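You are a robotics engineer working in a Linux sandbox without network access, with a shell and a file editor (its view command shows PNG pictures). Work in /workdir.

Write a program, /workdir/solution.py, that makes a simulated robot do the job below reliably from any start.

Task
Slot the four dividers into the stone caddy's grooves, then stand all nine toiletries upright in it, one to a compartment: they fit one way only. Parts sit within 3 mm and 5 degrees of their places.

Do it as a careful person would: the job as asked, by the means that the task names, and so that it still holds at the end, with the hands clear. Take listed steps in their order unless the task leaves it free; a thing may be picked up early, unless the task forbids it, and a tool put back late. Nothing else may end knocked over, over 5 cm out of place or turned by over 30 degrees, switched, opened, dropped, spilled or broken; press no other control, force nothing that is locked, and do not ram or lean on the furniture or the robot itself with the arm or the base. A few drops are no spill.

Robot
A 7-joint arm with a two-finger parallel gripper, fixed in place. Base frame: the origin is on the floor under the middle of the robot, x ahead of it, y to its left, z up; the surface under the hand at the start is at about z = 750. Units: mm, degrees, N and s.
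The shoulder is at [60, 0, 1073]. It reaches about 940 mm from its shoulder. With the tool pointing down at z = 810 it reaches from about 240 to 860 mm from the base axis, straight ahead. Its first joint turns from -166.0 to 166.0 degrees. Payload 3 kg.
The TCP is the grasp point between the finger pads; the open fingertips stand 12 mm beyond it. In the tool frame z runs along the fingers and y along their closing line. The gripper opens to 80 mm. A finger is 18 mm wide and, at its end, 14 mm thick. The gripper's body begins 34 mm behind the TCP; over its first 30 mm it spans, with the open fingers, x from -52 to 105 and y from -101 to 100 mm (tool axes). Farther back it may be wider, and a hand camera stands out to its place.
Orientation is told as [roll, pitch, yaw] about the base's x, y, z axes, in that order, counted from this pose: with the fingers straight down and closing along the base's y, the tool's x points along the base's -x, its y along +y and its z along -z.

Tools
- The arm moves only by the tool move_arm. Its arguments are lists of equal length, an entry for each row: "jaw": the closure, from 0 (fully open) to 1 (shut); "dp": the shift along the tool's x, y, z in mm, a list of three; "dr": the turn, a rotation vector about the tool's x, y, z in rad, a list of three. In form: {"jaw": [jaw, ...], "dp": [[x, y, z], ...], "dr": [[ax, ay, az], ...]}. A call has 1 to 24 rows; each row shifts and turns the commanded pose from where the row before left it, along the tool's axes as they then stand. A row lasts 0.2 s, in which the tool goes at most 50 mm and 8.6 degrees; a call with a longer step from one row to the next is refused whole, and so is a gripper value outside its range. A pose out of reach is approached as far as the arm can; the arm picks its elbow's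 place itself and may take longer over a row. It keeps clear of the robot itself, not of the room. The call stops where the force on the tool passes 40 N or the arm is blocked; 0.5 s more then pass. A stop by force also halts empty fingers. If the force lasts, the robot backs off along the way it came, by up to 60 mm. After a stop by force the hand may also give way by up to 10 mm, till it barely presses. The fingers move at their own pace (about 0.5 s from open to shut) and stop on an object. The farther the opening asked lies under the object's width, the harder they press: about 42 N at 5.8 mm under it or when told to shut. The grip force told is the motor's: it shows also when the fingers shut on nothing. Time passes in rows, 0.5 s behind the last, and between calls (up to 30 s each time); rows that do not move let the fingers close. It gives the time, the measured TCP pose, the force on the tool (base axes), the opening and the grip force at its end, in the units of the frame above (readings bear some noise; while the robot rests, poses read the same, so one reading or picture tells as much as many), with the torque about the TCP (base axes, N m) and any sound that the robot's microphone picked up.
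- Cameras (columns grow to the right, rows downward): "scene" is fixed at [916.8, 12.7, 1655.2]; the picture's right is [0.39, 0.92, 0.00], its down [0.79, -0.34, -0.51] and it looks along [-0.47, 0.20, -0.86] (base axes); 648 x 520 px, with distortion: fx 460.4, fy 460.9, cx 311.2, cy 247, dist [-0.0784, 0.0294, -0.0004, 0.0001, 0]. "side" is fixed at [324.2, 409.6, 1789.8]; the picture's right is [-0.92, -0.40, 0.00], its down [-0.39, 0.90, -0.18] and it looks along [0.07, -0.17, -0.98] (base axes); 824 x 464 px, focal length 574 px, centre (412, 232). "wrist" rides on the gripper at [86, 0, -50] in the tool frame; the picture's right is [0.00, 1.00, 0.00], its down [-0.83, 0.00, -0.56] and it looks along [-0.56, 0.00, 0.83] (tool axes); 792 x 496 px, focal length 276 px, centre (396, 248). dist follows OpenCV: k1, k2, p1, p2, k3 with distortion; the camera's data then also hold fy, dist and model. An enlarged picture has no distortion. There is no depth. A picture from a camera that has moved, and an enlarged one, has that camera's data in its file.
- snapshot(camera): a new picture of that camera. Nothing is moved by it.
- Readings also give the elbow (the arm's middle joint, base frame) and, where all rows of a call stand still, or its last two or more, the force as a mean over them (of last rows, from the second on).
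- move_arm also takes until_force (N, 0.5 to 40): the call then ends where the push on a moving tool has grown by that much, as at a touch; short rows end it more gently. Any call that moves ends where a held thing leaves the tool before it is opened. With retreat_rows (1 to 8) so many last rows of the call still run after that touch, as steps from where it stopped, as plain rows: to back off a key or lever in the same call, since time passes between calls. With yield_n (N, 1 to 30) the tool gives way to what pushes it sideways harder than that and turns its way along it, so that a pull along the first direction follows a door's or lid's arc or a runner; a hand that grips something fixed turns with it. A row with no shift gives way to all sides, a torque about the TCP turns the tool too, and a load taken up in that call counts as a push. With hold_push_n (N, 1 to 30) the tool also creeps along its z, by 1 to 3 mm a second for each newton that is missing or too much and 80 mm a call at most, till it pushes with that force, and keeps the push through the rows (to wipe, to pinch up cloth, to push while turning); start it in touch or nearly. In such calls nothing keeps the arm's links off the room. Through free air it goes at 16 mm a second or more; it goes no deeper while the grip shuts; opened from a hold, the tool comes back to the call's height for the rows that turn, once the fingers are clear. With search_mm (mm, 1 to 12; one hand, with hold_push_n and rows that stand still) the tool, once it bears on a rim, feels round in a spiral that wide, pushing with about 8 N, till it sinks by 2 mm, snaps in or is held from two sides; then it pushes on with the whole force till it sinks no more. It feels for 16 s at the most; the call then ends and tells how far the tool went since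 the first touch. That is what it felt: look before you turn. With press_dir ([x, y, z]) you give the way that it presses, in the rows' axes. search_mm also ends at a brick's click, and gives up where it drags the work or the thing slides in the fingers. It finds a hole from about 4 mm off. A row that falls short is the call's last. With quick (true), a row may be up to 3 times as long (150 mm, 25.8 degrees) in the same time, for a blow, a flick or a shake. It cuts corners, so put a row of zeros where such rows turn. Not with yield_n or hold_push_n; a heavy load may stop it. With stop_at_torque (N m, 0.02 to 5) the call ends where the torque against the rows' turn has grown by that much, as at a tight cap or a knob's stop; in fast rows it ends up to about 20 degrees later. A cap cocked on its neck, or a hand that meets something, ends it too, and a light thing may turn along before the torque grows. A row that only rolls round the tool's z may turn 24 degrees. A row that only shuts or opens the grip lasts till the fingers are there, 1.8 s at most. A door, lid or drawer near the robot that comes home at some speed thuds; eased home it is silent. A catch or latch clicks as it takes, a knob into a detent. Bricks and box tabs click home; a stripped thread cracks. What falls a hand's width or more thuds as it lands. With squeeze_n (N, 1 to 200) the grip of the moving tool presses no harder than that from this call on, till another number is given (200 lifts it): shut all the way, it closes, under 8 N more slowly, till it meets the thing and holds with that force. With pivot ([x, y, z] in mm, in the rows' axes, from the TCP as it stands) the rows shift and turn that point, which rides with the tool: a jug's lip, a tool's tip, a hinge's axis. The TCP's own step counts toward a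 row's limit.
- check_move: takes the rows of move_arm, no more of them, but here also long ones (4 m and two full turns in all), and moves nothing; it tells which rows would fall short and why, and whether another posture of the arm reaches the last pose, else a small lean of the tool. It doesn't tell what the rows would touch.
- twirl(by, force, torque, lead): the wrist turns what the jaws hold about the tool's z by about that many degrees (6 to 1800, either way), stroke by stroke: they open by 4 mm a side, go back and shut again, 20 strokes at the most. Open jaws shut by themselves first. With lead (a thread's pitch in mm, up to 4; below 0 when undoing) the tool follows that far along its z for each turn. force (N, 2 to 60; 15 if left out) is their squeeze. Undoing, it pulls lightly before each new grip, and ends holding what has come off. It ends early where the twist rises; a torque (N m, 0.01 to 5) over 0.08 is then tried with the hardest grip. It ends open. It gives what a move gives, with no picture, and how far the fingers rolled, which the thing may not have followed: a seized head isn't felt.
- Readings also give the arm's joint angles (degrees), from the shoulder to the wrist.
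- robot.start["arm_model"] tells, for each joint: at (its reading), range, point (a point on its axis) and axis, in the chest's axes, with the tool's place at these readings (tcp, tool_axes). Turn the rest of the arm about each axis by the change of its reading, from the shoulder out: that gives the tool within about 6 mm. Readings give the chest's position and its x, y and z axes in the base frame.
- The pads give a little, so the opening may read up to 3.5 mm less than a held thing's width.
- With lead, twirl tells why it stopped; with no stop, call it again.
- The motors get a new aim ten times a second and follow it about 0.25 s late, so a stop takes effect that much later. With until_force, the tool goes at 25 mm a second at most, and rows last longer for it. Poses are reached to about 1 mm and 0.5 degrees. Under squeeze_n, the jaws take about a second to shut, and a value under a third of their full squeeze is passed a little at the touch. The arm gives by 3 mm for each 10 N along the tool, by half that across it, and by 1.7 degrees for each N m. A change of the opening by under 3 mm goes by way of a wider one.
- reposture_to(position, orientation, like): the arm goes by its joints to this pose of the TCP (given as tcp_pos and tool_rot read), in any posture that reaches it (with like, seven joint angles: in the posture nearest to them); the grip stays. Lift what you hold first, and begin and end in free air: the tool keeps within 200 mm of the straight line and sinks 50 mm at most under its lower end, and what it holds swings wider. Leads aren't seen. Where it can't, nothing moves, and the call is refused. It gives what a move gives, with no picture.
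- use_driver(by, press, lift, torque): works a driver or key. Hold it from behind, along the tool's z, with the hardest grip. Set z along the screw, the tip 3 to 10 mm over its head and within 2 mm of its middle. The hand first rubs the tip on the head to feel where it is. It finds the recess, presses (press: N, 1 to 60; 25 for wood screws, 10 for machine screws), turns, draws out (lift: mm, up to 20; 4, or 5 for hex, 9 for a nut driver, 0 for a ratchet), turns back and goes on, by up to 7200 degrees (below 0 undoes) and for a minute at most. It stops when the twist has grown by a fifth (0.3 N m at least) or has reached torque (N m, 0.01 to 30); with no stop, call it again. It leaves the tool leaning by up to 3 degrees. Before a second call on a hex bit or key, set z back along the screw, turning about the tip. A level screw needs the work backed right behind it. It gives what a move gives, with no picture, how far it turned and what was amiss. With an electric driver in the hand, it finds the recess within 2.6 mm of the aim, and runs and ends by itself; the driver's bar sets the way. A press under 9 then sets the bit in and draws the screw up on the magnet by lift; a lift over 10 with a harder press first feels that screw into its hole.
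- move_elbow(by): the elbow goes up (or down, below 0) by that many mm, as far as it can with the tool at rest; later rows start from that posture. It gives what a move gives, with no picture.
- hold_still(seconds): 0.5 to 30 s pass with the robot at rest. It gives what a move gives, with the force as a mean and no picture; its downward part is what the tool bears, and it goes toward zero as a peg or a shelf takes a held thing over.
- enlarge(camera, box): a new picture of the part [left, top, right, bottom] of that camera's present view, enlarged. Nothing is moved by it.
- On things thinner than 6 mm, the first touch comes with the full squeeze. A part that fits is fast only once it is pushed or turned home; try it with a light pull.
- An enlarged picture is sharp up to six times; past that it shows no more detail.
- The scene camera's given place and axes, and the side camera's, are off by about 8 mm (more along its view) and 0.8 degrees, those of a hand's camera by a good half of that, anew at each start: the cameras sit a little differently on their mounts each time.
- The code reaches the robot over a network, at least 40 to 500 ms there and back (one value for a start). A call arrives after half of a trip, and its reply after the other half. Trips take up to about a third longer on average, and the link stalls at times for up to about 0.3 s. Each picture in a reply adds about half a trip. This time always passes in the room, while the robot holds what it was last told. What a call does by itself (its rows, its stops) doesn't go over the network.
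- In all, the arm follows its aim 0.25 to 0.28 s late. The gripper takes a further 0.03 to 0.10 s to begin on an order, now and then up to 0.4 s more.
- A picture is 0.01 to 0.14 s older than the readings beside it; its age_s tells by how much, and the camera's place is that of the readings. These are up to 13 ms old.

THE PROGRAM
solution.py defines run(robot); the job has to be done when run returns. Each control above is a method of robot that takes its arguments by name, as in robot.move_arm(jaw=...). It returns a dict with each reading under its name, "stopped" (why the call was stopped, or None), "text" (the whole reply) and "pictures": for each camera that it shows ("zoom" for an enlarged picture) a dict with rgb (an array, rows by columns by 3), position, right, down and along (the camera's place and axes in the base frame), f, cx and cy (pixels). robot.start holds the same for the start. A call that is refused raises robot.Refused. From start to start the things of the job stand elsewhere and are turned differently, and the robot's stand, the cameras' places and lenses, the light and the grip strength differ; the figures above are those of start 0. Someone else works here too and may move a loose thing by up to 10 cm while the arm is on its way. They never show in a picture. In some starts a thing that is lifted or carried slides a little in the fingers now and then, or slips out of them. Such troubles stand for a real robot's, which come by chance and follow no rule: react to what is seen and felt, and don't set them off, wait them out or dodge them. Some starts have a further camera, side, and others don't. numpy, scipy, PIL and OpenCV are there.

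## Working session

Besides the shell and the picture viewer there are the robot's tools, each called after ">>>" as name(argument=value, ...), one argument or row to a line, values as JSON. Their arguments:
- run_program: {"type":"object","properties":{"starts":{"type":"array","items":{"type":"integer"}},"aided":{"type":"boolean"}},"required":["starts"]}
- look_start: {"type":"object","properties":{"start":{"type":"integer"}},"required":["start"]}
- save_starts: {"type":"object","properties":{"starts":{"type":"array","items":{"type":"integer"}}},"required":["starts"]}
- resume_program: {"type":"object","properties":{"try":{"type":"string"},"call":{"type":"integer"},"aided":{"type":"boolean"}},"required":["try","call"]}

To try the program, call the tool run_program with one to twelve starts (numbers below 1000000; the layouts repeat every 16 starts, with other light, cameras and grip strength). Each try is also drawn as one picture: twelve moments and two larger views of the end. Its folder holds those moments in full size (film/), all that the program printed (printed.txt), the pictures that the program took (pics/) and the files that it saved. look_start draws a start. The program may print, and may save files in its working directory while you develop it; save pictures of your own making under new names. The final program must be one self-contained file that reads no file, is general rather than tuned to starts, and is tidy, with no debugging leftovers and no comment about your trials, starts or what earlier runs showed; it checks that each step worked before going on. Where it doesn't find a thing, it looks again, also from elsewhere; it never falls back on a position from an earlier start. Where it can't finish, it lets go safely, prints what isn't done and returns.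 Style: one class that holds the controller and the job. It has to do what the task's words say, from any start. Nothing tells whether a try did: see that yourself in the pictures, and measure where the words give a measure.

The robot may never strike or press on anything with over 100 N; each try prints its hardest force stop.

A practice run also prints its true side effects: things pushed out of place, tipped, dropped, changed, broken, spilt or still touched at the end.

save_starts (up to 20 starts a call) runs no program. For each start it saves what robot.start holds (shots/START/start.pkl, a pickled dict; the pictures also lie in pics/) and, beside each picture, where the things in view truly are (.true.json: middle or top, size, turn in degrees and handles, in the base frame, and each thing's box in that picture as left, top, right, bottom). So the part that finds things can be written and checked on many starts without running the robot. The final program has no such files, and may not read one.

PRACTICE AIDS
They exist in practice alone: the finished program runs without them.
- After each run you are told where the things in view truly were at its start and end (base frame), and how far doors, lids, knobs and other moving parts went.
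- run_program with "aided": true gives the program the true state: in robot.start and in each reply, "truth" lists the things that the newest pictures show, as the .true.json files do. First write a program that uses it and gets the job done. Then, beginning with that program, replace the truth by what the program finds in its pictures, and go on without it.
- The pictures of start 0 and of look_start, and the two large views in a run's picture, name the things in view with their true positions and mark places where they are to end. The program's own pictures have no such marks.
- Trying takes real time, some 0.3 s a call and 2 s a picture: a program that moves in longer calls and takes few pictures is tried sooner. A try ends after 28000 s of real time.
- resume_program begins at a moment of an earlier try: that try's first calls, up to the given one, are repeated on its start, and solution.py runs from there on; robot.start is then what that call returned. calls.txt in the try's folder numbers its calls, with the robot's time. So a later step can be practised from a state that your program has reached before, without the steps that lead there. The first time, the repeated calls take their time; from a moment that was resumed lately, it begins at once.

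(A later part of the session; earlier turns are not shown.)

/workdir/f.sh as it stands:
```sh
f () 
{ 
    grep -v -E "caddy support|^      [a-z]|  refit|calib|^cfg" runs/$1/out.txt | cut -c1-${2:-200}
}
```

```bash
cd /workdir; ls runs/025_start116 | head -30; ls runs/025_start116/film; cat t_case.py; cat dev_tail.py | head -150
```

```text
calls.txt
close_319.pkl
close_353.pkl
close_574.pkl
film
film.png
out.txt
pics
plan_353.pkl
plan_574.pkl
plan_714.pkl
plan_723.pkl
printed.txt
rec.pkl
seek_311.pkl
seek_345.pkl
seek_566.pkl
solution.py
00_0s.png
01_45s.png
02_97s.png
03_138s.png
04_195s.png
05_308s.png
06_427s.png
07_654s.png
08_764s.png
09_892s.png
10_1105s.png
11_1289s.png
from t_drop import *
def restore(f):
    st,th,a,truth=pickle.load(open(f,'rb')); j=CaddyJob.__new__(CaddyJob); vars(j).update(st); return j,th,a,truth
if __name__=='__main__':
  for f in sys.argv[1:]:
    j,th,a,_=restore(f); t=time.time(); print(f,desc(j,th),chain(j,th),'%.0fs'%(time.time()-t))


# ================= development only =================
import sys, pickle, time, os, traceback
np.set_printoptions(precision=1, suppress=True, linewidth=200)
def pack(o):
    o = dict(o)
    if 'pictures' in o:
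        o['pictures'] = {k: dict(p, rgb=cv2.imencode('.png', np.asarray(p['rgb']))[1]) for k, p in o['pictures'].items()}
    return o
def unpack(o):
    o = dict(o)
    if 'pictures' in o:
        o['pictures'] = {k: dict(p, rgb=cv2.imdecode(p['rgb'], 1)) for k, p in o['pictures'].items()}
    return o
class Proxy:
    def __init__(s, robot, replay=None, upto=0):
        s.robot = robot; s.n = 0; s.pics = 0; s.truth = None; s.old = []; s.t = 0; s.upto = upto
        if replay:
            with open(replay, 'rb') as f:
                while True:
                    try: s.old.append(pickle.load(f))
                    except Exception: break
        s.start = unpack(s.old[0][2]) if replay else robot.start
        s.Refused = robot.Refused if robot else ValueError
        s.f = open('rec.pkl', 'wb') if robot else None
        s.save('start', {}, s.start)
    def save(s, name, k, o):
        if s.f: pickle.dump((name, k, pack(o)), s.f); s.f.flush()
    def __getattr__(s, name):
        def call(**k):
            s.n += 1
            if s.n <= s.upto:
                if s.n >= len(s.old) or s.old[s.n][0] != name: raise SystemExit('replay diverged at %d %s' % (s.n, name))
                o = unpack(s.old[s.n][2])
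            else: o = getattr(s.robot, name)(**k)
            s.save(name, k, o); s.t = o.get('time', s.t)
            if s.robot and s.t > CFG.get('limit', 3000): raise SystemExit('dev time limit')
            if o.get('pictures'): s.pics += 1; s.truth = o.get('truth', s.truth)
            if o.get('stopped'): print('   #%d STOP' % s.n, str(o['stopped']).replace('the force on the tool changed by as much as was asked','touch').split('; the comm')[0][:150], 'F', o.get('force'), 'w', o.get('width'))
            if 'sound' in o and o['sound']: print('   #%d SOUND' % s.n, o['sound'])
            return o
        return call
class Slipper:
    """development: lets the held thing go in the middle of a carrying move"""
    def __init__(s, p): s.p = p; s.at = None
    def __getattr__(s, name): return getattr(s.p, name)
    def move_arm(s, **k):
        n = len(k['jaw'])
        if s.at is None or len(k) > 3 or k['jaw'][0] < 1: return s.p.move_arm(**k)
        if s.at >= n: s.at -= n; return s.p.move_arm(**k)
        i, s.at = s.at, None; z = [[0, 0, 0]]; j = max(0, 1 - (s.job.width + 8) / 80); m = min(i + 2, 24)
        s.p.move_arm(jaw=([1.0] * i + [j] * 2)[:m], dp=(k['dp'] + z)[:m], dr=(k['dr'] + z)[:m])
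        o = dict(s.p.move_arm(jaw=[1.0] * 2, dp=z * 2, dr=z * 2)); print('   INJECTED SLIP at row', i, 'w', o['width'])
        o['stopped'] = 'injected'; return o
class Dev(CaddyJob):
    cfg = {}
    def loc(s, th, pose=None):
        pose = th.pose if pose is None else pose
        if pose is None: return 'None'
        m = apply(pose, th.middle); l = inv(s.caddy) @ pose
        txt = '%s tilt %.1f yaw %.1f' % (apply(l, th.middle * (abs(l[2, 2] - 1) > .01)), angle_between(pose[:3, 2], UP), bearing(l[:3, 0]))
        T = s.robot.truth; T = T['things'] if isinstance(T, dict) else T
        c = [t for t in T or [] if t['name'] == th.name]
        if c:
            t = min(c, key=lambda t: norm(m - t['centre'])); txt += ' ERR %s ttilt %s' % (m - t['centre'], t['tilt'])
        return txt
    def say(s, *a): print('#%d p%d t%.0f' % (s.robot.n, s.robot.pics, s.robot.t), *a, flush=True)
    def calibrate(s, S):
        r = super().calibrate(S); s.say('calib', len(S), '%.2f' % r, s.mount[:3, 3], s.caddy[:3, 3], '%.2f' % bearing(s.caddy[:3, 0])); return r
    def fit_caddy(s, *a):
        r = super().fit_caddy(*a); print('     caddy support %.2f' % r[1]); return r
    def survey(s):
        if s.cfg.get('collect'): return s.collect()
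        was = s.missing(); s.quiet = []; super().survey(); s.say('survey', ' '.join(s.quiet)); s.quiet = None
        for th in s.things:
            if th.pose is None or any(th is w for w in was): print('     ', th.name, s.loc(th), th.way_known)
    quiet = None
    def dump(s, kind, th, *a):
        if s.robot.f:
            V = lambda v: Record(**dict(vars(v), maps={}, rgb=cv2.imencode('.png', np.round(v.rgb * 64).astype(np.uint16))[1]))
            a = [[V(v) for v in x] if isinstance(x, list) else x for x in a]
            pickle.dump(({k: v for k, v in vars(s).items() if k not in ('robot', 'reply', 'gripped', 'rng')}, th, a, s.robot.truth), open('%s_%d.pkl' % (kind, s.robot.n), 'wb'))
    def find_toiletry(s, th, views, *a):
        m = super().find_toiletry(th, views, *a)
        if s.quiet is not None: s.quiet.append('F:%s=%.2f' % (th.name[:4], m[0]))
        return m
    def seek(s, th, views):
        s.dump('seek', th, views); t = time.process_time(); super().seek(th, views); s.say('  seek', th.name, s.loc(th), 'cpu %.0f' % (time.process_time() - t))
    def look_round(s, *a):
        v = super().look_round(*a); s.ins is None and s.dump('close', s.studied[0], v, s.studied[1]); return v
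    def study_closely(s, th, guess):
        s.studied = th, guess; r = super().study_closely(th, guess); s.say('  closely', th.name, r, 'guess', s.loc(th, guess), '->', s.loc(th), th.way_known); return r
    def refit(s, th, views, radius):
        m, p = super().refit(th, views, radius)
        if s.quiet is not None: s.quiet.append('%s=%.2f' % (th.name[:4], m))
        elif radius > 3 or m < 0.45 or s.seated(th): s.say('  refit', th.name, '%.2f' % m, s.loc(th, p))
        return m, p
    def next_move(s, th, *a):
        if not a: s.dump('plan', th) if th.pose[2, 2] < .95 else None
        t = time.process_time(); m = super().next_move(th, *a); s.cpu = time.process_time() - t; return m
    def pick_up(s, m):
        a, b = m.thing.pose @ m.approach, m.target @ inv(m.hold)
        s.say('MOVE', m.thing.name, 'to', apply(inv(s.caddy), m.target[:3, 3]), 'up %.1f cost %.1f tilt %.0f/%.0f w %.0f/%.0f' % (m.target[2, 2], m.cost, angle_between(a[:3, 2], -UP), angle_between(b[:3, 2], -UP), m.width, m.opening), 'tcp', inv(m.hold)[:3, 3], 'cpu %.0f' % s.cpu)
        return super().pick_up(m)
    def note_hold(s, planned, resting):
        r = super().note_hold(planned, resting); d = s.hold @ inv(planned); e = s.sighting.seen @ inv(s.hold)
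        s.say('  grip %.2f' % s.sighting.merit, 'd', d[:3, 3], turn_of(d), 'w', s.width, 'F', s.wrench[:3], s.loc(s.held).split('yaw')[-1]); return r
    def fit_hold(s, *a, **k):
        r = super().fit_hold(*a, **k); s.fits = s.fits + [r[0]]; return r
    def twisted(s, h, v):
        f = s.fits; r = super().twisted(h, v); s.fits = f; return r
    fits = []
    def still_there(s, th):
        r = super().still_there(th)
        if not r: s.say('  NOT THERE', s.loc(th))
        return r
    def check_hold(s, *a):
        s.fits = []; h = s.hold; r = super().check_hold(*a); d = s.hold @ inv(h); f = s.fits
        s.say('  hold', r, ' '.join('%.2f' % x for x in (f[:3] + f[3:][-1:])), *(() if np.allclose(d, np.eye(4)) else ('SLID', d[:3, 3], turn_of(d))), s.loc(s.held).split('yaw')[-1]); return r
    def creep(s, tool):
        super().creep(tool); s.steps.append((s.wrench, (tool - s.tool)[:3, 3], s.tool[2, 3]))
    steps = []
    def lower(s, t):
        s.steps = []; r = super().lower(t)
        if len(s.steps) > 3:
            W = np.array([x[0] for x in s.steps]); W -= np.median(W[:3], 0); z = np.array([x[2] for x in s.steps]); z = z - (t @ inv(s.hold))[2, 3]
            hops = [(round(z[i], 1), W[i, :3].round(1).tolist(), W[i, 3:].round(2).tolist()) for i in range(len(z) - 1) if z[i + 1] > z[i] + 0.6]
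            s.say('  lower', r, 'steps', len(z), 'off', (inv(t) @ s.held.pose)[:3, 3], 'F', W[-1, :3], 'maxlat %.1f maxT %.2f' % (norm(W[:, :2], axis=1).max(), norm(W[:, 3:5], axis=1).max()), 'HOPS' if hops else '', str(hops).replace('np.float64', '') if hops else '')
        else: s.say('  lower', r)
        return r
    def set_down(s, move):
        th = s.held; key = 'divider' if th.notches else 'toiletry'
        if s.cfg.get(key) and move.exact and move.target[2, 2] > .9 and s.injected.get(id(th), 0) < 1 and s.rng.random() < s.cfg[key]:
            s.injected[id(th)] = 1; s.inject = True
        super().set_down(move)
    inject = False; injected = {}
    def follow(s, poses, step=40.0, **g):
        if s.inject and s.held is not None and len(poses) and norm((poses[-1] - s.aim)[:2, 3]) > 20:
            s.inject = False; P = [s.aim] + list(poses)
            n = sum(int(np.ceil(max(norm((b - a)[:3, 3]) / step, norm(turn_of(inv(a) @ b)) / 8.3) - 1e-3)) for a, b in zip(P, P[1:]))
            s.robot.at = int(n * s.rng.random() ** s.cfg.get('late', 1))
        return super().follow(poses, step, **g)
    def put_away(s, th):
        if s.cfg.get('only') and not th.notches: raise SystemExit('dividers done')
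        return super().put_away(th)
    def recover(s):
        if not isinstance(sys.exc_info()[1], RuntimeError): traceback.print_exc(file=sys.stdout)
        super().recover()
    def best_push(s, th):
```

```bash
cd /workdir; . ./f.sh; f 025_start127 220 | tail -40; echo; f 025_start126 220 | grep -B8 -A8 "didn't get there"
```

```text
#162 p41 t329   grip 0.85 d [0.1 0.3 0.2] [-0.  -0.2  0. ] w 3.4 F [0.1 0.2 0.3]  60.0 ERR [ 0.5 -0.1 -1.2] ttilt 0
#166 p42 t340   hold True 0.88 0.89  -0.1 ERR [ 0.3 -0.6 -1.9] ttilt 0
#193 p42 t386   lower True steps 25 off [ 0.6  0.1 -0.5] F [-1.4 -0.5  4.8] maxlat 1.8 maxT 0.21 HOPS [((27.5), [0.7, -1.1, 3.9], [0.14, 0.15, 0.01])]
#197 p43 t393 MOVE short divider to [39. -0. 10.] up 1.0 cost 1.3 tilt 0/0 w 4/16 tcp [-14.   0.  26.] cpu 0
#210 p46 t415   grip 0.79 d [1.  0.5 0. ] [-0.   0.1  0.1] w 2.9 F [-0.6 -0.5 -0. ]  179.8 ERR [-0.2 -0.6 -1.2] ttilt 180
   INJECTED SLIP at row 9 w 0.0
Setback: the short divider slipped out of the fingers.
#223 p49 t439   seek short divider None cpu 1
#229 p52 t452   seek short divider None cpu 2
#235 p55 t467   seek short divider None cpu 3
#235 p55 t467 survey shor=0.69 cold=0.90 lip =0.62 soap=0.91 cott=0.90 nail=0.80 scen=0.64 rose=0.82 talc=0.79 hair=0.81 shor=0.59 cold=0.91 lip =0.69 soap=0.91 cott=0.90 nail=0.85 scen=0.63 rose=0.78 talc=0.76 hair=0.80
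#241 p58 t483   seek short divider None cpu 1
#247 p61 t495   seek short divider None cpu 2
#253 p64 t510   seek short divider None cpu 3
#253 p64 t510 survey shor=0.69 cold=0.90 lip =0.66 soap=0.91 cott=0.87 nail=0.83 scen=0.62 rose=0.80 talc=0.80 hair=0.81 shor=0.59 cold=0.90 lip =0.68 soap=0.92 cott=0.89 nail=0.84 scen=0.62 rose=0.77 talc=0.78 hair=0.79
#259 p67 t526   seek short divider None cpu 1
#273 p74 t559   closely short divider False guess [-456.    52.6    9.4] tilt 45.6 yaw 89.2 ERR [-128.   376.5   -6.8] ttilt 180 -> None True
#282 p78 t581   closely short divider False guess [-439.    64.4   46.4] tilt 98.3 yaw -22.1 ERR [-107.6  372.8   30.2] ttilt 180 -> None True
#282 p78 t581   seek short divider None cpu 8
#288 p81 t596   seek short divider None cpu 3
#288 p81 t596 survey shor=0.70 cold=0.87 lip =0.68 soap=0.91 cott=0.87 nail=0.82 scen=0.61 rose=0.81 talc=0.79 hair=0.82 shor=0.64 cold=0.90 lip =0.70 soap=0.91 cott=0.89 nail=0.85 scen=0.62 rose=0.77 talc=0.78 hair=0.80
#302 p88 t631   closely short divider False guess [-456.7   66.     9.2] tilt 46.4 yaw 90.6 ERR [-119.1  386.4   -7. ] ttilt 180 -> None True
#302 p88 t631   seek short divider None cpu 4
#308 p91 t645   seek short divider None cpu 2
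#314 p94 t660   seek short divider None cpu 3
#314 p94 t660 survey shor=0.69 cold=0.86 lip =0.66 soap=0.90 cott=0.88 nail=0.79 scen=0.63 rose=0.80 talc=0.79 hair=0.82 shor=0.60 cold=0.89 lip =0.69 soap=0.91 cott=0.90 nail=0.84 scen=0.63 rose=0.78 talc=0.78 hair=0.80
#320 p97 t676   seek short divider None cpu 1
#326 p100 t688   seek short divider None cpu 2
#332 p103 t702   seek short divider None cpu 2
#332 p103 t702 survey shor=0.68 cold=0.87 lip =0.60 soap=0.91 cott=0.86 nail=0.81 scen=0.63 rose=0.80 talc=0.78 hair=0.81 shor=0.57 cold=0.89 lip =0.66 soap=0.92 cott=0.89 nail=0.83 scen=0.62 rose=0.78 talc=0.77 hair=0.7
#338 p106 t718   seek short divider None cpu 1
#344 p109 t730   seek short divider None cpu 2
#350 p112 t744   seek short divider None cpu 3
#350 p112 t744 survey shor=0.65 cold=0.89 lip =0.59 soap=0.91 cott=0.86 nail=0.83 scen=0.61 rose=0.80 talc=0.80 hair=0.83 shor=0.61 cold=0.91 lip =0.67 soap=0.91 cott=0.89 nail=0.86 scen=0.61 rose=0.77 talc=0.77 hair=0.8
#356 p115 t761   seek short divider None cpu 1
#362 p118 t773   seek short divider None cpu 2
#368 p121 t788   seek short divider None cpu 3
#368 p121 t788 survey shor=0.68 cold=0.86 lip =0.67 soap=0.90 cott=0.86 nail=0.83 scen=0.61 rose=0.82 talc=0.81 hair=0.83 shor=0.61 cold=0.89 lip =0.69 soap=0.91 cott=0.88 nail=0.83 scen=0.62 rose=0.79 talc=0.78 hair=0.8
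Not in the caddy: short divider, short divider, cold cream jar, lip balm, soap carton, cotton bud box, nail polish, scent bottle, rose water bottle, talc tin, hair oil bottle
calls 368 pics 121 sim 787.7 real 779 cpu 126

#417 p80 t775   seek lip balm [-173.1  -26.7   12.6] tilt 90.0 yaw 112.4 ERR [ 0.4  0.4 -1.3] ttilt 90 cpu 4
#417 p80 t775 survey soap=0.92 cott=0.89 nail=0.82 scen=0.65 rose=0.77 talc=0.78 hair=0.80 F:lip =0.70
#417 p80 t775 MOVE hair oil bottle to [-230.  115.   -9.] up 1.0 cost 36.3 tilt 0/0 w 20/32 tcp [  0.  -0. 113.] cpu 11
#430 p83 t806   grip 0.74 d [0.9 0.2 0.6] [-0.1  0.   0. ] w 19.3 F [-0.  -0.2  0.1]  64.5 ERR [ 0.4 -0.5 -0.9] ttilt 0
#435 p86 t813   hold True 0.56 0.56 0.60 0.60  60.3 ERR [ 0.2 -0.2 -1.1] ttilt 0
#445 p86 t832   lower True steps 8 off [ 0.8  0.3 -0. ] F [0.8 0.3 4.5] maxlat 0.9 maxT 0.07  
#449 p87 t838 MOVE lip balm to [-255.  -55.    0.] up 1.0 cost 47.1 tilt 45/45 w 25/37 tcp [-7.9 -1.  55. ] cpu 2
#463 p90 t864   grip 0.85 d [0.5 0.3 0.3] [-0.   0.1  0. ] w 23.9 F [-0.1 -0.1  0.1]  112.4 ERR [ 0.1  0.2 -0.4] ttilt 90
Setback: the arm didn't get there (None).
#467 p91 t874   hold True 0.82 0.82  -33.9 ERR [ 0.  -0.2 -0.9] ttilt 45
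#469 p92 t880   hold True 0.89 0.86  -149.7 ERR [-1.  -0.5 -0.1] ttilt 0
#478 p92 t899   lower True steps 7 off [ 0.2 -0.2  0.5] F [-0.5 -0.8  5.4] maxlat 0.9 maxT 0.05  
#489 p96 t921 survey lip =0.83 soap=0.92 cott=0.87 nail=0.84 scen=0.67 rose=0.74 talc=0.77 hair=0.73
#489 p96 t921 MOVE lip balm to [ 57. -51.  10.] up 1.0 cost 0.0 tilt 0/0 w 25/37 tcp [-0. -0. 52.] cpu 0
#502 p99 t943   grip 0.88 d [-0.5  0.  -0.6] [0.  0.2 0. ] w 24.3 F [ 0.  -0.1 -0. ]  -150.7 ERR [ 0.4  0.1 -0.8] ttilt 0
#505 p100 t951   hold True 0.86 0.71  179.9 ERR [-0.1 -0.4 -1.5] ttilt 1
#528 p100 t987   lower True steps 21 off [ 0.5 -0.3 -0. ] F [-0.9  1.2  4.1] maxlat 1.6 maxT 0.07  
```

```bash
cd /workdir; ls runs/025_start127/film runs/025_start127/pics | head -40; sed -n 150,200p dev_tail.py; cat t_drop.py
```

```text
runs/025_start127/film:
00_0s.png
01_32s.png
02_85s.png
03_110s.png
04_139s.png
05_173s.png
06_247s.png
07_313s.png
08_388s.png
09_488s.png
10_676s.png
11_788s.png

runs/025_start127/pics:
000_scene.json
000_scene.png
000_side.json
000_side.png
000_wrist.json
000_wrist.png
003_wrist.json
003_wrist.png
006_zoom.json
006_zoom.png
008_zoom.json
008_zoom.png
011_zoom.json
011_zoom.png
013_zoom.json
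013_zoom.png
016_zoom.json
016_zoom.png
018_zoom.json
018_zoom.png
021_wrist.json
021_wrist.png
023_wrist.json
023_wrist.png
026_wrist.json
    def best_push(s, th):
        t = time.process_time(); d = s.forced or super().best_push(th)
        s.say('DRAG', th.name, s.loc(th), d and (apply(inv(s.caddy), d.path[0][:3, 3]), d.stroke @ s.caddy[:3, :3], round(d.cost), [b.name[:4] for b in d.blockers][:3]), 'cpu %.0f' % (time.process_time() - t)); return d
    forced = None
    def dragtest(s):
        s.find_caddy(); s.survey()
        names = s.cfg['dragtest']; k = int(s.rng.integers(len(names)))
        for name in (names[k:] + names[:k])[:s.cfg.get('count', 3)]:
          for again in range(3):
           try:
            th = next(t for t in s.toiletries if t.name.startswith(name)); T = []; P = []
            s.cpu = 0
            if th.pose is None: s.survey()
            for side in ((0, 2) if th.round else (0, 2, 1, 3)):
                for roll in (range(0, 360, 15) if th.round else (0, 180) if th.parts[0].half[0] > th.parts[0].half[1] else (90, 270)):
                    for yaw in (0, 180):
                      for up in (8, 15, 22, 30, 42):
                        p = placed(turn('z', yaw) @ turn('x', 90) @ turn('z', roll), th.middle, np.zeros(3)); q = apply(p, th.skin)
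                        w = s.caddy @ turn('z', 90 * side) @ shift(OUTER_HALF[side % 2] + 1.5 - q[:, 0].min(), 0, -q[:, 2].min()) @ p
                        o = s.obstacles(th); o = o.points[o.owners >= 0]
                        if gaps(th.parts, apply(inv(w), o)).min() > 12: T.append(raised(w, up)); P.append(up / 3)
            m = s.best_move(th, s.grips(th), np.array(T), np.array(P))
            for _ in range(3):
                if m is None or not m.blockers: break
                c = s.clearing(m, (), 3)
                if c is None or not s.pick_up(c): break
                s.set_down(c); m = s.best_move(th, s.grips(th), np.array(T), np.array(P))
            if m is None or m.blockers: s.say('no way to lay', name); break
            if not s.pick_up(m): continue
            goal = m.target @ inv(s.hold); s.travel(goal); s.follow([goal], 10)
            s.held = None; s.set_opening(s.width + 5); s.rise(); s.set_opening(80)
            th.pose, th.lost_at = None, m.target; s.survey(); s.say('LAID', s.loc(th))
            if th.pose is None: break
            s.put_away(th); break
           except RuntimeError as e: print('Setback', e); s.recover(); s.survey()
    def run(s):
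        if s.cfg.get('dragtest'): return s.dragtest()
        if not s.cfg.get('collect'): return super().run()
        if not s.find_caddy(): print('Not found'); return
        s.survey()
    def collect(s):
        for forward, height in ((-160, 400), (20, 380), (-90, 270)): s.overview(forward, height)
        for u, v in ((-100, -164), (-100, -122), (100, -122), (100, -164)):
            guess = s.caddy @ shift(u, v, 0); middle = apply(guess, (0, 0, 15)); side = guess[:3, 1]
            s.look_from(middle + 215 * UP + 105 * side, middle, bearing(side) - bearing(middle - s.shoulder), apply(guess, lattice((-105, 105), (-15, 15), (0, 30))))
    def inspect(s):
        s.ins = []; super().inspect(); s.say('INSPECT', ' '.join(s.ins)); s.ins = None
    ins = None
    def fit_resting(s, th, pose, views):
        r = super().fit_resting(th, pose, views)
        if s.ins is not None: s.ins.append('%s=%.2f/%.1f' % (th.name[:4], r[0], norm((r[1] - pose)[:3, 3])))
import sys
from t_plan import *
from scipy.optimize import minimize
def field(j,th):
    H=np.full((700,500),-9.0,np.float32); o=np.array([350,250])
    g=lattice(np.arange(700)-350,np.arange(500)-250,[0]); H[:]=(j.ground(apply(j.caddy,g))-j.caddy[2,3]).reshape(700,500)
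    S=[(np.eye(4),w) for w in CADDY_WALLS]+[(inv(j.caddy)@t.pose,p) for t in j.things if t is not th and t.pose is not None for p in t.parts]
    for u,v in ((-100,-164),(100,-122),(100,-164),(-100,-122)):
        S+=[(shift(u,v,0),solid((s*43,s*58),(-11,11),(0,12))) for s in (-1,1)]
    for P,p in S:
        c=apply(P,p.mid+(p.core-p.mid)*p.half/(p.half-p.edge)); m=np.zeros(H.shape,np.uint8)
        cv2.fillConvexPoly(m,cv2.convexHull(np.round(c[:,1::-1]+o[::-1]).astype(np.int32)),1); H[m>0]=np.maximum(H[m>0],c[:,2].max())
    return H,o
def dense(p):
    q=lattice(*[np.linspace(-1,1,int(h/1.5)+2) for h in p.half]); q=q[np.abs(q).max(1)==1]
    if p.round: q[:,:2]=unit(q[:,:2])*np.abs(q[:,:2]).max(1,keepdims=True)
    return p.mid+q*p.half
def settle(j,th,R0,xy,slide=4):
    H,o=field(j,th); pts=np.vstack([dense(p) for p in th.parts])-th.parts[0].mid
    def pose(a):
        R=spin((a[0]*10,a[1]*10,0))@R0; q=apply(R,pts); c=xy+a[2:]*3; i=np.clip(np.round(q[:,:2]+c+o).astype(int),0,(699,499))
        return shift(*c,(H[i[:,0],i[:,1]]-q[:,2]).max())@R
    a=np.zeros(4)
    for _ in range(2): a=minimize(lambda a:pose(a)[2,3]+norm(a[2:])*3/slide,a,method='Nelder-Mead',options=dict(initial_simplex=a+np.vstack([np.zeros(4),np.eye(4)*.6]),maxfev=300)).x
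    return j.caddy@pose(a)@shift(-th.parts[0].mid)
def desc(j,th):
    l=inv(j.caddy)@th.pose; return '%s t%.0f/%.0f y%.0f'%(apply(l,th.middle).round().astype(int),angle_between(l[:3,2],UP),angle_between(l[:3,0],UP),bearing(l[:3,0]))
def case(seed,kind):
    r=np.random.default_rng(seed); j,_=world(seed%16); n=r.integers(4) if kind=='d' else 4+r.integers(9)
    for k,t in enumerate(j.things[:n]): t.pose=j.free_seats(t)[0]
    th=j.things[n]; a=apply(inv(j.caddy),th.pose[:3,3]); b=apply(inv(j.caddy),j.free_seats(th)[0][:3,3]); f=min(1,r.random()*1.3)
    if kind=='t': f=max(f,0)**.5
    xy=(a+(b-a)*f)[:2]+r.normal(0,12,2); xy[1]=max(xy[1],-185)
    if kind=='d': R0=turn('z',r.normal(0,12)+(90*f if n>1 else 0)*r.choice([-1,1]))@turn('x',r.choice([0,90,-90,60,-60]))
    else: R0=turn('z',r.random()*360)@turn('x',r.choice([20,60,90,90]))@turn('z',r.choice([0,90]))
    th.pose=settle(j,th,R0,xy); lv=j.levelled(th,th.pose); th.pose=th.pose if lv is None else lv
    return j,th
def chain(j,th):
    out=[]
    for k in range(16):
        if j.seated(th): return True,out
        m=j.next_move(th)
        if m is None: return False,out+['NOWAY '+desc(j,th)]
        if m.stroke is not None:
            th.strokes.append(m.stroke); l=inv(j.caddy)@m.target; R=l.copy(); R[:3,3]=0
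            th.pose=settle(j,th,R,apply(l,th.parts[0].mid)[:2],2); lv=j.levelled(th,th.pose); th.pose=th.pose if lv is None else lv; out+=['DRAG','%s'%(m.stroke@j.caddy[:3,:3]).round()]; continue
        m.thing.pose=m.target; z=m.target[2,2]
        out.append(('' if m.thing is th else m.thing.name[:4]+':')+('seat' if j.seated(m.thing) else 'up' if z>.9 else 'down' if z<-.9 else 'end' if th.notches and abs(m.target[2,0])>.9 else 'lay'))
    return False,out
if __name__=='__main__':
    kind=sys.argv[1]; bad=0; S=eval(sys.argv[2])
    for seed in S:
        j,th=case(seed,kind); d=desc(j,th); t=time.time(); ok,out=chain(j,th); bad+=not ok
        if not ok or len(out)>4 or 'DRAG' in out or len(sys.argv)>3: print(seed,'OK ' if ok else 'BAD',th.name[:5],d,' '.join(out),'%.0fs'%(time.time()-t),flush=True)
    print('bad',bad,'of',len(S))
```

```bash
cd /workdir; sed -n 1,340p src/c_see.py
```

```text
class CaddyJob:
    """The robot's controller, its picture of the table, and the job."""

    def __init__(self, robot):
        self.robot = robot
        self.take_reply(robot.start)    # sets the tool's pose, the opening, force and torque
        self.aim, self.jaw = self.tool, 0.0     # as commanded
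        self.trim = np.zeros(3)         # what the arm lacks of its aim, as learnt in short steps
        self.shoulder = (np.array(robot.start["chest position"], float)
                         + robot.start["arm_model"]["point"][0])
        self.mount = np.eye(4)          # the wrist camera's true pose, from its told pose
        self.stone = np.ones(3)         # the colour of the caddy's rim in that camera
        self.caddy = None
        self.dividers, self.toiletries = make_dividers(), make_toiletries()
        self.things = self.dividers + self.toiletries
        self.racks = []                 # points on the racks that the dividers were found in
        self.held = None                # the thing in the fingers
        self.hold = None                # its pose in the tool's frame
        self.sighting = None            # how it was last seen there

    # ------------------------------------------------------------ looking

    def picture(self, points=None):
        """A picture from the wrist, enlarged round the points if any are given."""
        if points is None:
            view = make_view(self.robot.snapshot(camera="wrist")["pictures"]["wrist"])
        else:
            wide = make_view(self.robot.start["pictures"]["wrist"])
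            wide.camera = self.tool @ WRIST_CAMERA @ self.mount
            pixels = project(wide, points)
            middle = np.clip((pixels.min(0) + pixels.max(0)) / 2, 50, wide.size - 50)
            share = ((np.ptp(pixels, axis=0) + 40) / wide.size).max()
            half = wide.size * np.clip(share, 0.2, 1) / 2
            corner = np.clip(middle - half, 0, wide.size - 2 * half)
            box = [int(value) for value in (*corner, *(corner + 2 * half))]
            view = make_view(self.robot.enlarge(camera="wrist", box=box)["pictures"]["zoom"])
        self.tool = view.told @ inv(WRIST_CAMERA)
        view.hand = [(self.tool, part) for part in fingers(self.width) + PALM[:1]]
        return self.calibrated(view)

    def calibrated(self, view):
        view.camera, view.stone, view.maps = view.told @ self.mount, self.stone, {}
        return view

    def look_from(self, eye, target, heading, points=None):
        """Picture the target from the eye's place, or as near to it as the arm gets."""
        yaw = bearing(target - self.shoulder) + heading
        ahead = apply(turn("z", -yaw), target - eye)
        tilt = np.clip(25 - np.degrees(np.arctan2(ahead[0], -ahead[2])), -25, 22)
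        tool = placed(turn("z", yaw) @ turn("y", tilt) @ DOWN, WRIST_CAMERA[:3, 3], eye)
        self.travel(self.within_reach(tool, EASY_SPAN - 10))
        return self.picture(points)

    def look_round(self, target, points):
        """Close pictures of the points round a target, from four sides."""
        facing = bearing(target - self.shoulder)
        return [self.look_from(target + apply(turn("z", facing + heading), (-back, 0, height)),
                               target, heading, points)
                for heading, back, height in ((-85, 140, 200), (0, -70, 250), (0, 140, 200),
                                              (85, 140, 200))]

    def overview(self, forward=-160.0, height=400.0, sweep=(0, -230, 230)):
        """Pictures that cover the board and the table round it."""
        self.set_opening(FULL_OPENING)
        views = []
        for x in sweep:
            eye = apply(self.caddy, (x, forward, height))
            target = apply(self.caddy, (x, forward + 70, 0))
            heading = bearing(self.caddy[:3, 1]) - bearing(target - self.shoulder)
            views.append(self.look_from(eye, target, wrapped(heading)))
        return views

    def fit_caddy(self, view, guess, radius):
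        """The caddy as one view shows it within `radius` of a guess: pose, support, matches."""
        rims = [rim_edges(outer) for outer in (False, True)]
        grey = cv2.GaussianBlur(np.log(view.rgb.mean(2) + 10), (0, 0),
                                0.7 * pixels_per_mm(view, guess[:3, 3]))
        slope = np.hypot(*np.gradient(grey))
        slope = np.minimum(slope, np.percentile(slope, 97))
        slope = cv2.GaussianBlur(slope, (0, 0), pixels_per_mm(view, guess[:3, 3]))
        corners = np.vstack([rim[0] for rim in rims])[::4]
        grid = np.arange(-radius, radius + 1, 2.0)
        offsets, nearer = lattice(grid, grid, [0]), unit((view.camera - guess)[:3, 3])

        def search(pose):
            fit = sample(slope, project(view, apply(pose, corners) + offsets[:, None])).mean(1)
            return fit.max(), shift(offsets[fit.argmax()]) @ pose

        def matcher(pose, reach):
            matches = []
            for points, directions in rims if reach > 1 else rims[:1]:
                points, eye = apply(pose, points), view.camera[:3, 3]
                normals = unit(np.cross(directions @ pose[:3, :3].T, points - eye))
                clear = ~screened(eye, points, view.hand, 3.0)
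                pixels = max(2, round(reach * pixels_per_mm(view, pose[:3, 3])))
                matches.append(match_edges(view, points[clear], normals[clear], pixels))
            return matches

        fits = []
        for distance in range(-24, 25, 8):
            pose = max((search(shift(distance * nearer) @ guess @ turn("z", yaw))
                        for yaw in np.linspace(-radius / 5, radius / 5, 7)), key=by_merit)[1]
            fits.append(fit_pose(matcher, pose, apply(pose, (0, 0, RIM)), np.eye(3),
                                 (9, 9, 9, 1, 1, 5), (4, 3, 2, 1, 0.6)))
        return max(fits, key=lambda fit: fit[1])

    def calibrate(self, sightings):
        """Solve for the caddy's pose and the camera's mount from (pose, matches) of many views."""
        guess, drift = self.caddy, np.zeros(10)
        prior = np.diag(np.array([6, 6, 8, 0.6, 0.6, 0.6, 50, 50, 50, 10.0]) ** -2)
        for scale in (50, 20, 5, 2, 1, 0.7, 0.7, 0.7):
            rows = []
            for pose, match in sightings:
                camera = self.calibrated(match.view).camera
                points = apply(self.caddy @ inv(pose), match.points)
                miss, gradient = misses(match, points)
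                swing = np.radians(np.cross(points - camera[:3, 3], gradient))
                twist = np.radians(np.cross(points - self.caddy[:3, 3], gradient))
                rows.append(np.c_[miss, -gradient @ camera[:3, :3], -swing @ camera[:3, :3],
                                  gradient, twist[:, 2]])
            rows = np.vstack(rows)
            drift += robust_step(rows[:, 0], rows[:, 1:], scale, drift, prior)
            self.mount = shift(drift[:3]) @ spin(drift[3:6])
            self.caddy = shift(drift[6:9]) @ guess @ turn("z", drift[9])
        return np.median(np.abs(rows[:, 0]))

    def find_caddy(self):
        """Locate the caddy, and calibrate the wrist camera on it.  Tells if that worked."""
        views = [make_view(picture) for picture in self.robot.start["pictures"].values()]
        for attempt in range(6):
            self.mount, self.caddy = np.eye(4), board_guesses(views)[attempt % 3]
            try:
                views.append(self.overview(sweep=(0,))[0])
                if self.study_caddy(views[-1]):
                    return True
            except Exception as setback:
                print(f"Setback: {setback}.")
        return False

    def study_caddy(self, wide):
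        pose, support, matches = max(
            (self.fit_caddy(wide, self.caddy @ turn("z", yaw), 40) for yaw in (0, 180)),
            key=lambda fit: fit[1])
        if support < 0.7:
            return False
        self.caddy = (shift(*pose[:2, 3], TABLE_Z + BOARD_THICKNESS)
                      @ turn("z", bearing(pose[:3, 0])))
        sightings = [(pose, matches[0])]
        rim = apply(self.caddy, rim_edges(True)[0])
        target = apply(self.caddy, (0, 0, RIM))
        facing = bearing(target - self.shoulder)
        for heading, back, height in ((-80, 130, 190), (-75, 10, 250), (0, 150, 170),
                                      (0, 20, 240), (80, 130, 190), (85, 10, 250)):
            eye = target + apply(turn("z", facing + heading), (-back, 0, height))
            view = self.look_from(eye, target, heading, rim)
            pose, support, matches = self.fit_caddy(view, self.caddy, 20)
            if support > 0.78:
                sightings.append((pose, matches[0]))
        if len(sightings) < 5 or self.calibrate(sightings) > 0.6:
            return False
        band = apply(self.caddy, rim_edges(True)[0] * (0.96, 0.96, 1))
        self.stone = np.median(sample(wide.rgb, project(self.calibrated(wide), band)), 0)
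        return True

    def ground(self, points):
        """The height of the table, the board or the caddy's floor under each point."""
        local = apply(inv(self.caddy), points)[..., :2]
        on_board = (np.abs(local - BOARD_MIDDLE) < BOARD_HALF).all(-1)
        in_caddy = (np.abs(local) < OUTER_HALF).all(-1)
        return self.caddy[2, 3] + np.where(in_caddy, FLOOR, np.where(on_board, 0, -BOARD_THICKNESS))

    def screens(self, view, thing):
        """What may hide a thing in a view, as (pose, solid)."""
        return (view.hand + [(self.caddy, wall) for wall in CADDY_WALLS]
                + [(other.pose, part) for other in self.things
                   if other is not thing and other.pose is not None for part in other.parts])

    def fit_thing(self, thing, pose, views, spread, reaches, frame=None):
        """Fit a thing's outline: (merit from 0 to 1, pose).

        `spread` is in the base's axes, or about the given frame.
        """
        screens = [self.screens(view, thing) for view in views]

        def matcher(pose, reach):
            matches = []
            for view, around in zip(views, screens):
                scale = pixels_per_mm(view, pose[:3, 3])
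                for part, points, normals in visible_outlines(view, thing, pose,
                                                              max(1.0, 3 / scale), around):
                    if len(points):
                        matches.append(match_edges(view, points, normals,
                                                   max(2, round(reach * scale)), part.colour))
            return matches

        if frame is None:
            frame = shift(apply(pose, thing.parts[0].mid))
        pose, support, _ = fit_pose(matcher, pose, frame[:3, 3], frame[:3, :3], spread, reaches)
        agreement = self.agreement(thing, [pose], views)[0].item()
        return support * np.sqrt(agreement) * self.plausible(thing, pose), pose

    def plausible(self, thing, pose):
        """From 0 to 1: a thing can't be sunk into the ground, float, or be off the table."""
        points = apply(pose, thing.skin)
        heights = points[:, 2] - self.ground(points)
        middle = apply(inv(self.caddy) @ pose, thing.middle)[:2]
        on_table = (middle > SEARCH_AREA[0]).all() and (middle < SEARCH_AREA[1]).all()
        gap = 0 if thing is self.held else heights.min()
        if gap > 6:
            below = apply(inv(pose), self.obstacles(thing).points)
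            gap = min(gap, gaps(thing.parts, below).min())
        return on_table * ramp(np.percentile(heights, 5), -10, -4) * ramp(gap, 14, 6)

    def agreement(self, thing, poses, views, offsets=np.zeros((1, 3)), careful=True):
        """How well the views show the thing, from 0 to 1, for each pose (rows) and offset.

        Also returns the length of outline in sight.  If `careful`, other things may hide it.
        """
        total, count = np.zeros((2, len(poses), len(offsets)))
        for view in views:
            around = self.screens(view, thing) if careful else []
            for row, pose in enumerate(poses):
                for part, points, normals in visible_outlines(view, thing, pose, 5.0, around):
                    if len(points):
                        marks, seen = outline_marks(view, part, points + offsets[:, None], normals)
                        weight = 1.0 if part is thing.parts[0] else 0.6
                        total[row] += weight * marks.sum(1)
                        count[row] += weight * seen.sum(1)
        return total / (count + 3), 5.0 * count

    def best_fit(self, thing, poses, views, offsets, spread, frame=None, count=3):
        """Try the poses with each of the offsets, and refine the best: (merit, pose)."""
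        marks = self.agreement(thing, poses, views, offsets, careful=False)[0]
        return max((self.fit_thing(thing, shift(offsets[marks[row].argmax()]) @ poses[row], views,
                                   spread, (5, 4, 3, 2, 1), frame)
                    for row in np.argsort(-marks.max(1))[:count]), key=by_merit)

    def colour_map(self, thing, views, heights, step):
        """Columns of the given heights over the ground: their middles, a map of how well all views
        show the thing's colour there, and which of them are in the work area."""
        axes = [np.arange(low - 40, high + 40, step) for low, high in SEARCH_AREA.T]
        local = lattice(*axes, [0])
        within = ((local[:, :2] > SEARCH_AREA[0]) & (local[:, :2] < SEARCH_AREA[1])).all(1)
        cells = apply(self.caddy, local)
        cells[:, 2] = self.ground(cells)
        columns = cells + np.reshape(heights, (-1, 1, 1)) * UP
        total, count = np.zeros((2, len(cells)), np.float32)
        for view in views:
            pixels = project(view, columns)
            others = [screen for screen in self.screens(view, thing) if screen[0] is not self.caddy]
            seen = sample(uncovered(view, others), pixels)
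            total += (seen * sample(body_likeness(view, thing.parts[0].colour), pixels)).mean(0)
            count += seen.mean(0)
        colour = ((total / np.maximum(count, 1.5)) ** 2).reshape(len(axes[0]), -1)
        return columns.mean(0), colour, within & (gaps(KEEP_OUT, local) > 8)

    def likely_poses(self, thing, views):
        """Sets of poses, standing and then lying, at blobs of a toiletry's colour and size."""
        body, step = thing.parts[0], 4.0
        rests = [(np.eye(4), 10 if thing.round else 180)]
        rests += [(turn("x", 90) @ turn("z", roll), 360 if len(thing.parts) > 1 else 180)
                  for roll in ((0,) if thing.round else (0, 90))]
        size = int(3.2 * norm(body.half[:2]) / step) | 1
        disc = cv2.getStructuringElement(cv2.MORPH_ELLIPSE, (size, size))
        maps = []
        for rest, _ in rests:
            heights = np.abs(rest[2, :3]) @ body.half * np.array([0.1, 1, 1.9])
            cells, blobs, within = self.colour_map(thing, views, heights, step)
            blobs = cv2.GaussianBlur(cv2.morphologyEx(blobs, cv2.MORPH_TOPHAT, disc), (0, 0),
                                     0.6 * body.half[:2].mean() / step)
            maps.append((cells, blobs.ravel() * within))
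        for _ in range(5):
            for (rest, turns), (cells, merit) in zip(rests, maps):
                spot = cells[merit.argmax()]
                if merit.max() > 0.04:
                    yield [placed(turn("z", yaw) @ rest, body.mid, spot)
                           for yaw in range(0, turns, 10)]
                merit[norm(cells[:, :2] - spot[:2], axis=1) < 30] = 0

    def find_toiletry(self, thing, views):
        """The best fit of a toiletry that stands or lies on the ground: (merit, pose)."""
        best = (0.0, None)
        for count, poses in enumerate(self.likely_poses(thing, views)):
            best = max(best, self.best_fit(thing, poses, views, square(18), (8, 8, 4, 4, 4, 15)),
                       key=by_merit)
            if best[0] > (0.8 if count < 2 else 0.68):
                break
        return best

    def wooden_strips(self, thing, views):
        """Poses of upright dividers under strips of wood of about their length."""
        step = 2.0
        cells, wood, within = self.colour_map(thing, views, DIVIDER_HEIGHT - 1, step)
        local = lattice(np.arange(-56, 57) * step, np.arange(-56, 57) * step, [0])
        merit, way = np.zeros((2, *wood.shape), np.float32)
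        for yaw in np.arange(0, 180, 2.0):
            along, across = np.abs(apply(turn("z", -yaw), local)[:, :2].T)
            inside = (along < 68) & (across < 2)
            beside = (along < 68) & (np.abs(across - 12) < 2)
            beyond = (np.abs(along - 98) < 12) & (across < 2)
            kernel = inside / inside.sum() - beside / beside.sum() - beyond / beyond.sum()
            response = cv2.filter2D(wood, -1, kernel.reshape(113, 113).astype(np.float32))
            way[response > merit] = yaw
            merit = np.maximum(merit, response)
        on_board = self.ground(cells) > self.caddy[2, 3] - 1
        merit, way = merit.ravel() * (within & on_board), way.ravel() + bearing(self.caddy[:3, 0])
        for _ in range(7):
            best = merit.argmax()
            if merit[best] < 0.2:
                return
            strip = shift(cells[best]) @ turn("z", way[best])
            yield raised(strip, 1 - DIVIDER_HEIGHT)
            merit[(np.abs(apply(inv(strip), cells)[:, :2]) < (90, 14)).all(1)] = 0

    def missing_dividers(self):
        """One divider of each kind of which any is sought in the racks."""
        return list({thing.name: thing for thing in self.dividers
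                     if thing.pose is None and thing.lost_at is None}.values())

    def find_dividers(self, views):
        """Look closely at each strip of wood, from either side, till no divider is missing."""
        for guess in self.wooden_strips(self.missing_dividers()[0], views):
            middle = apply(guess, (0, 0, DIVIDER_HEIGHT / 2))
            corners = apply(guess, lattice((-105, 105), (-15, 15), (0, DIVIDER_HEIGHT)))
            side = guess[:3, 1] * np.sign(guess[:3, 1] @ (middle - self.shoulder))
            heading = bearing(side) - bearing(middle - self.shoulder)
            for eye in middle + 215 * UP + 105 * np.array([side, -side]):
                close = [self.look_from(eye, middle, heading, corners)]
                if self.identify_divider(guess, close, views):
                    break
            if not self.missing_dividers():
                return

    def identify_divider(self, guess, close, views):
        """Tell which of the missing dividers, if any, is near the guess, and which way round."""
        offsets = lattice(np.arange(-24, 25, 2.0), (-3, 0, 3), [0]) @ guess[:3, :3].T
        fits = []
        for thing in self.missing_dividers():
            pose = self.best_fit(thing, [guess], close, offsets, (4, 4, 1, 1, 1, 3))[1]
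```

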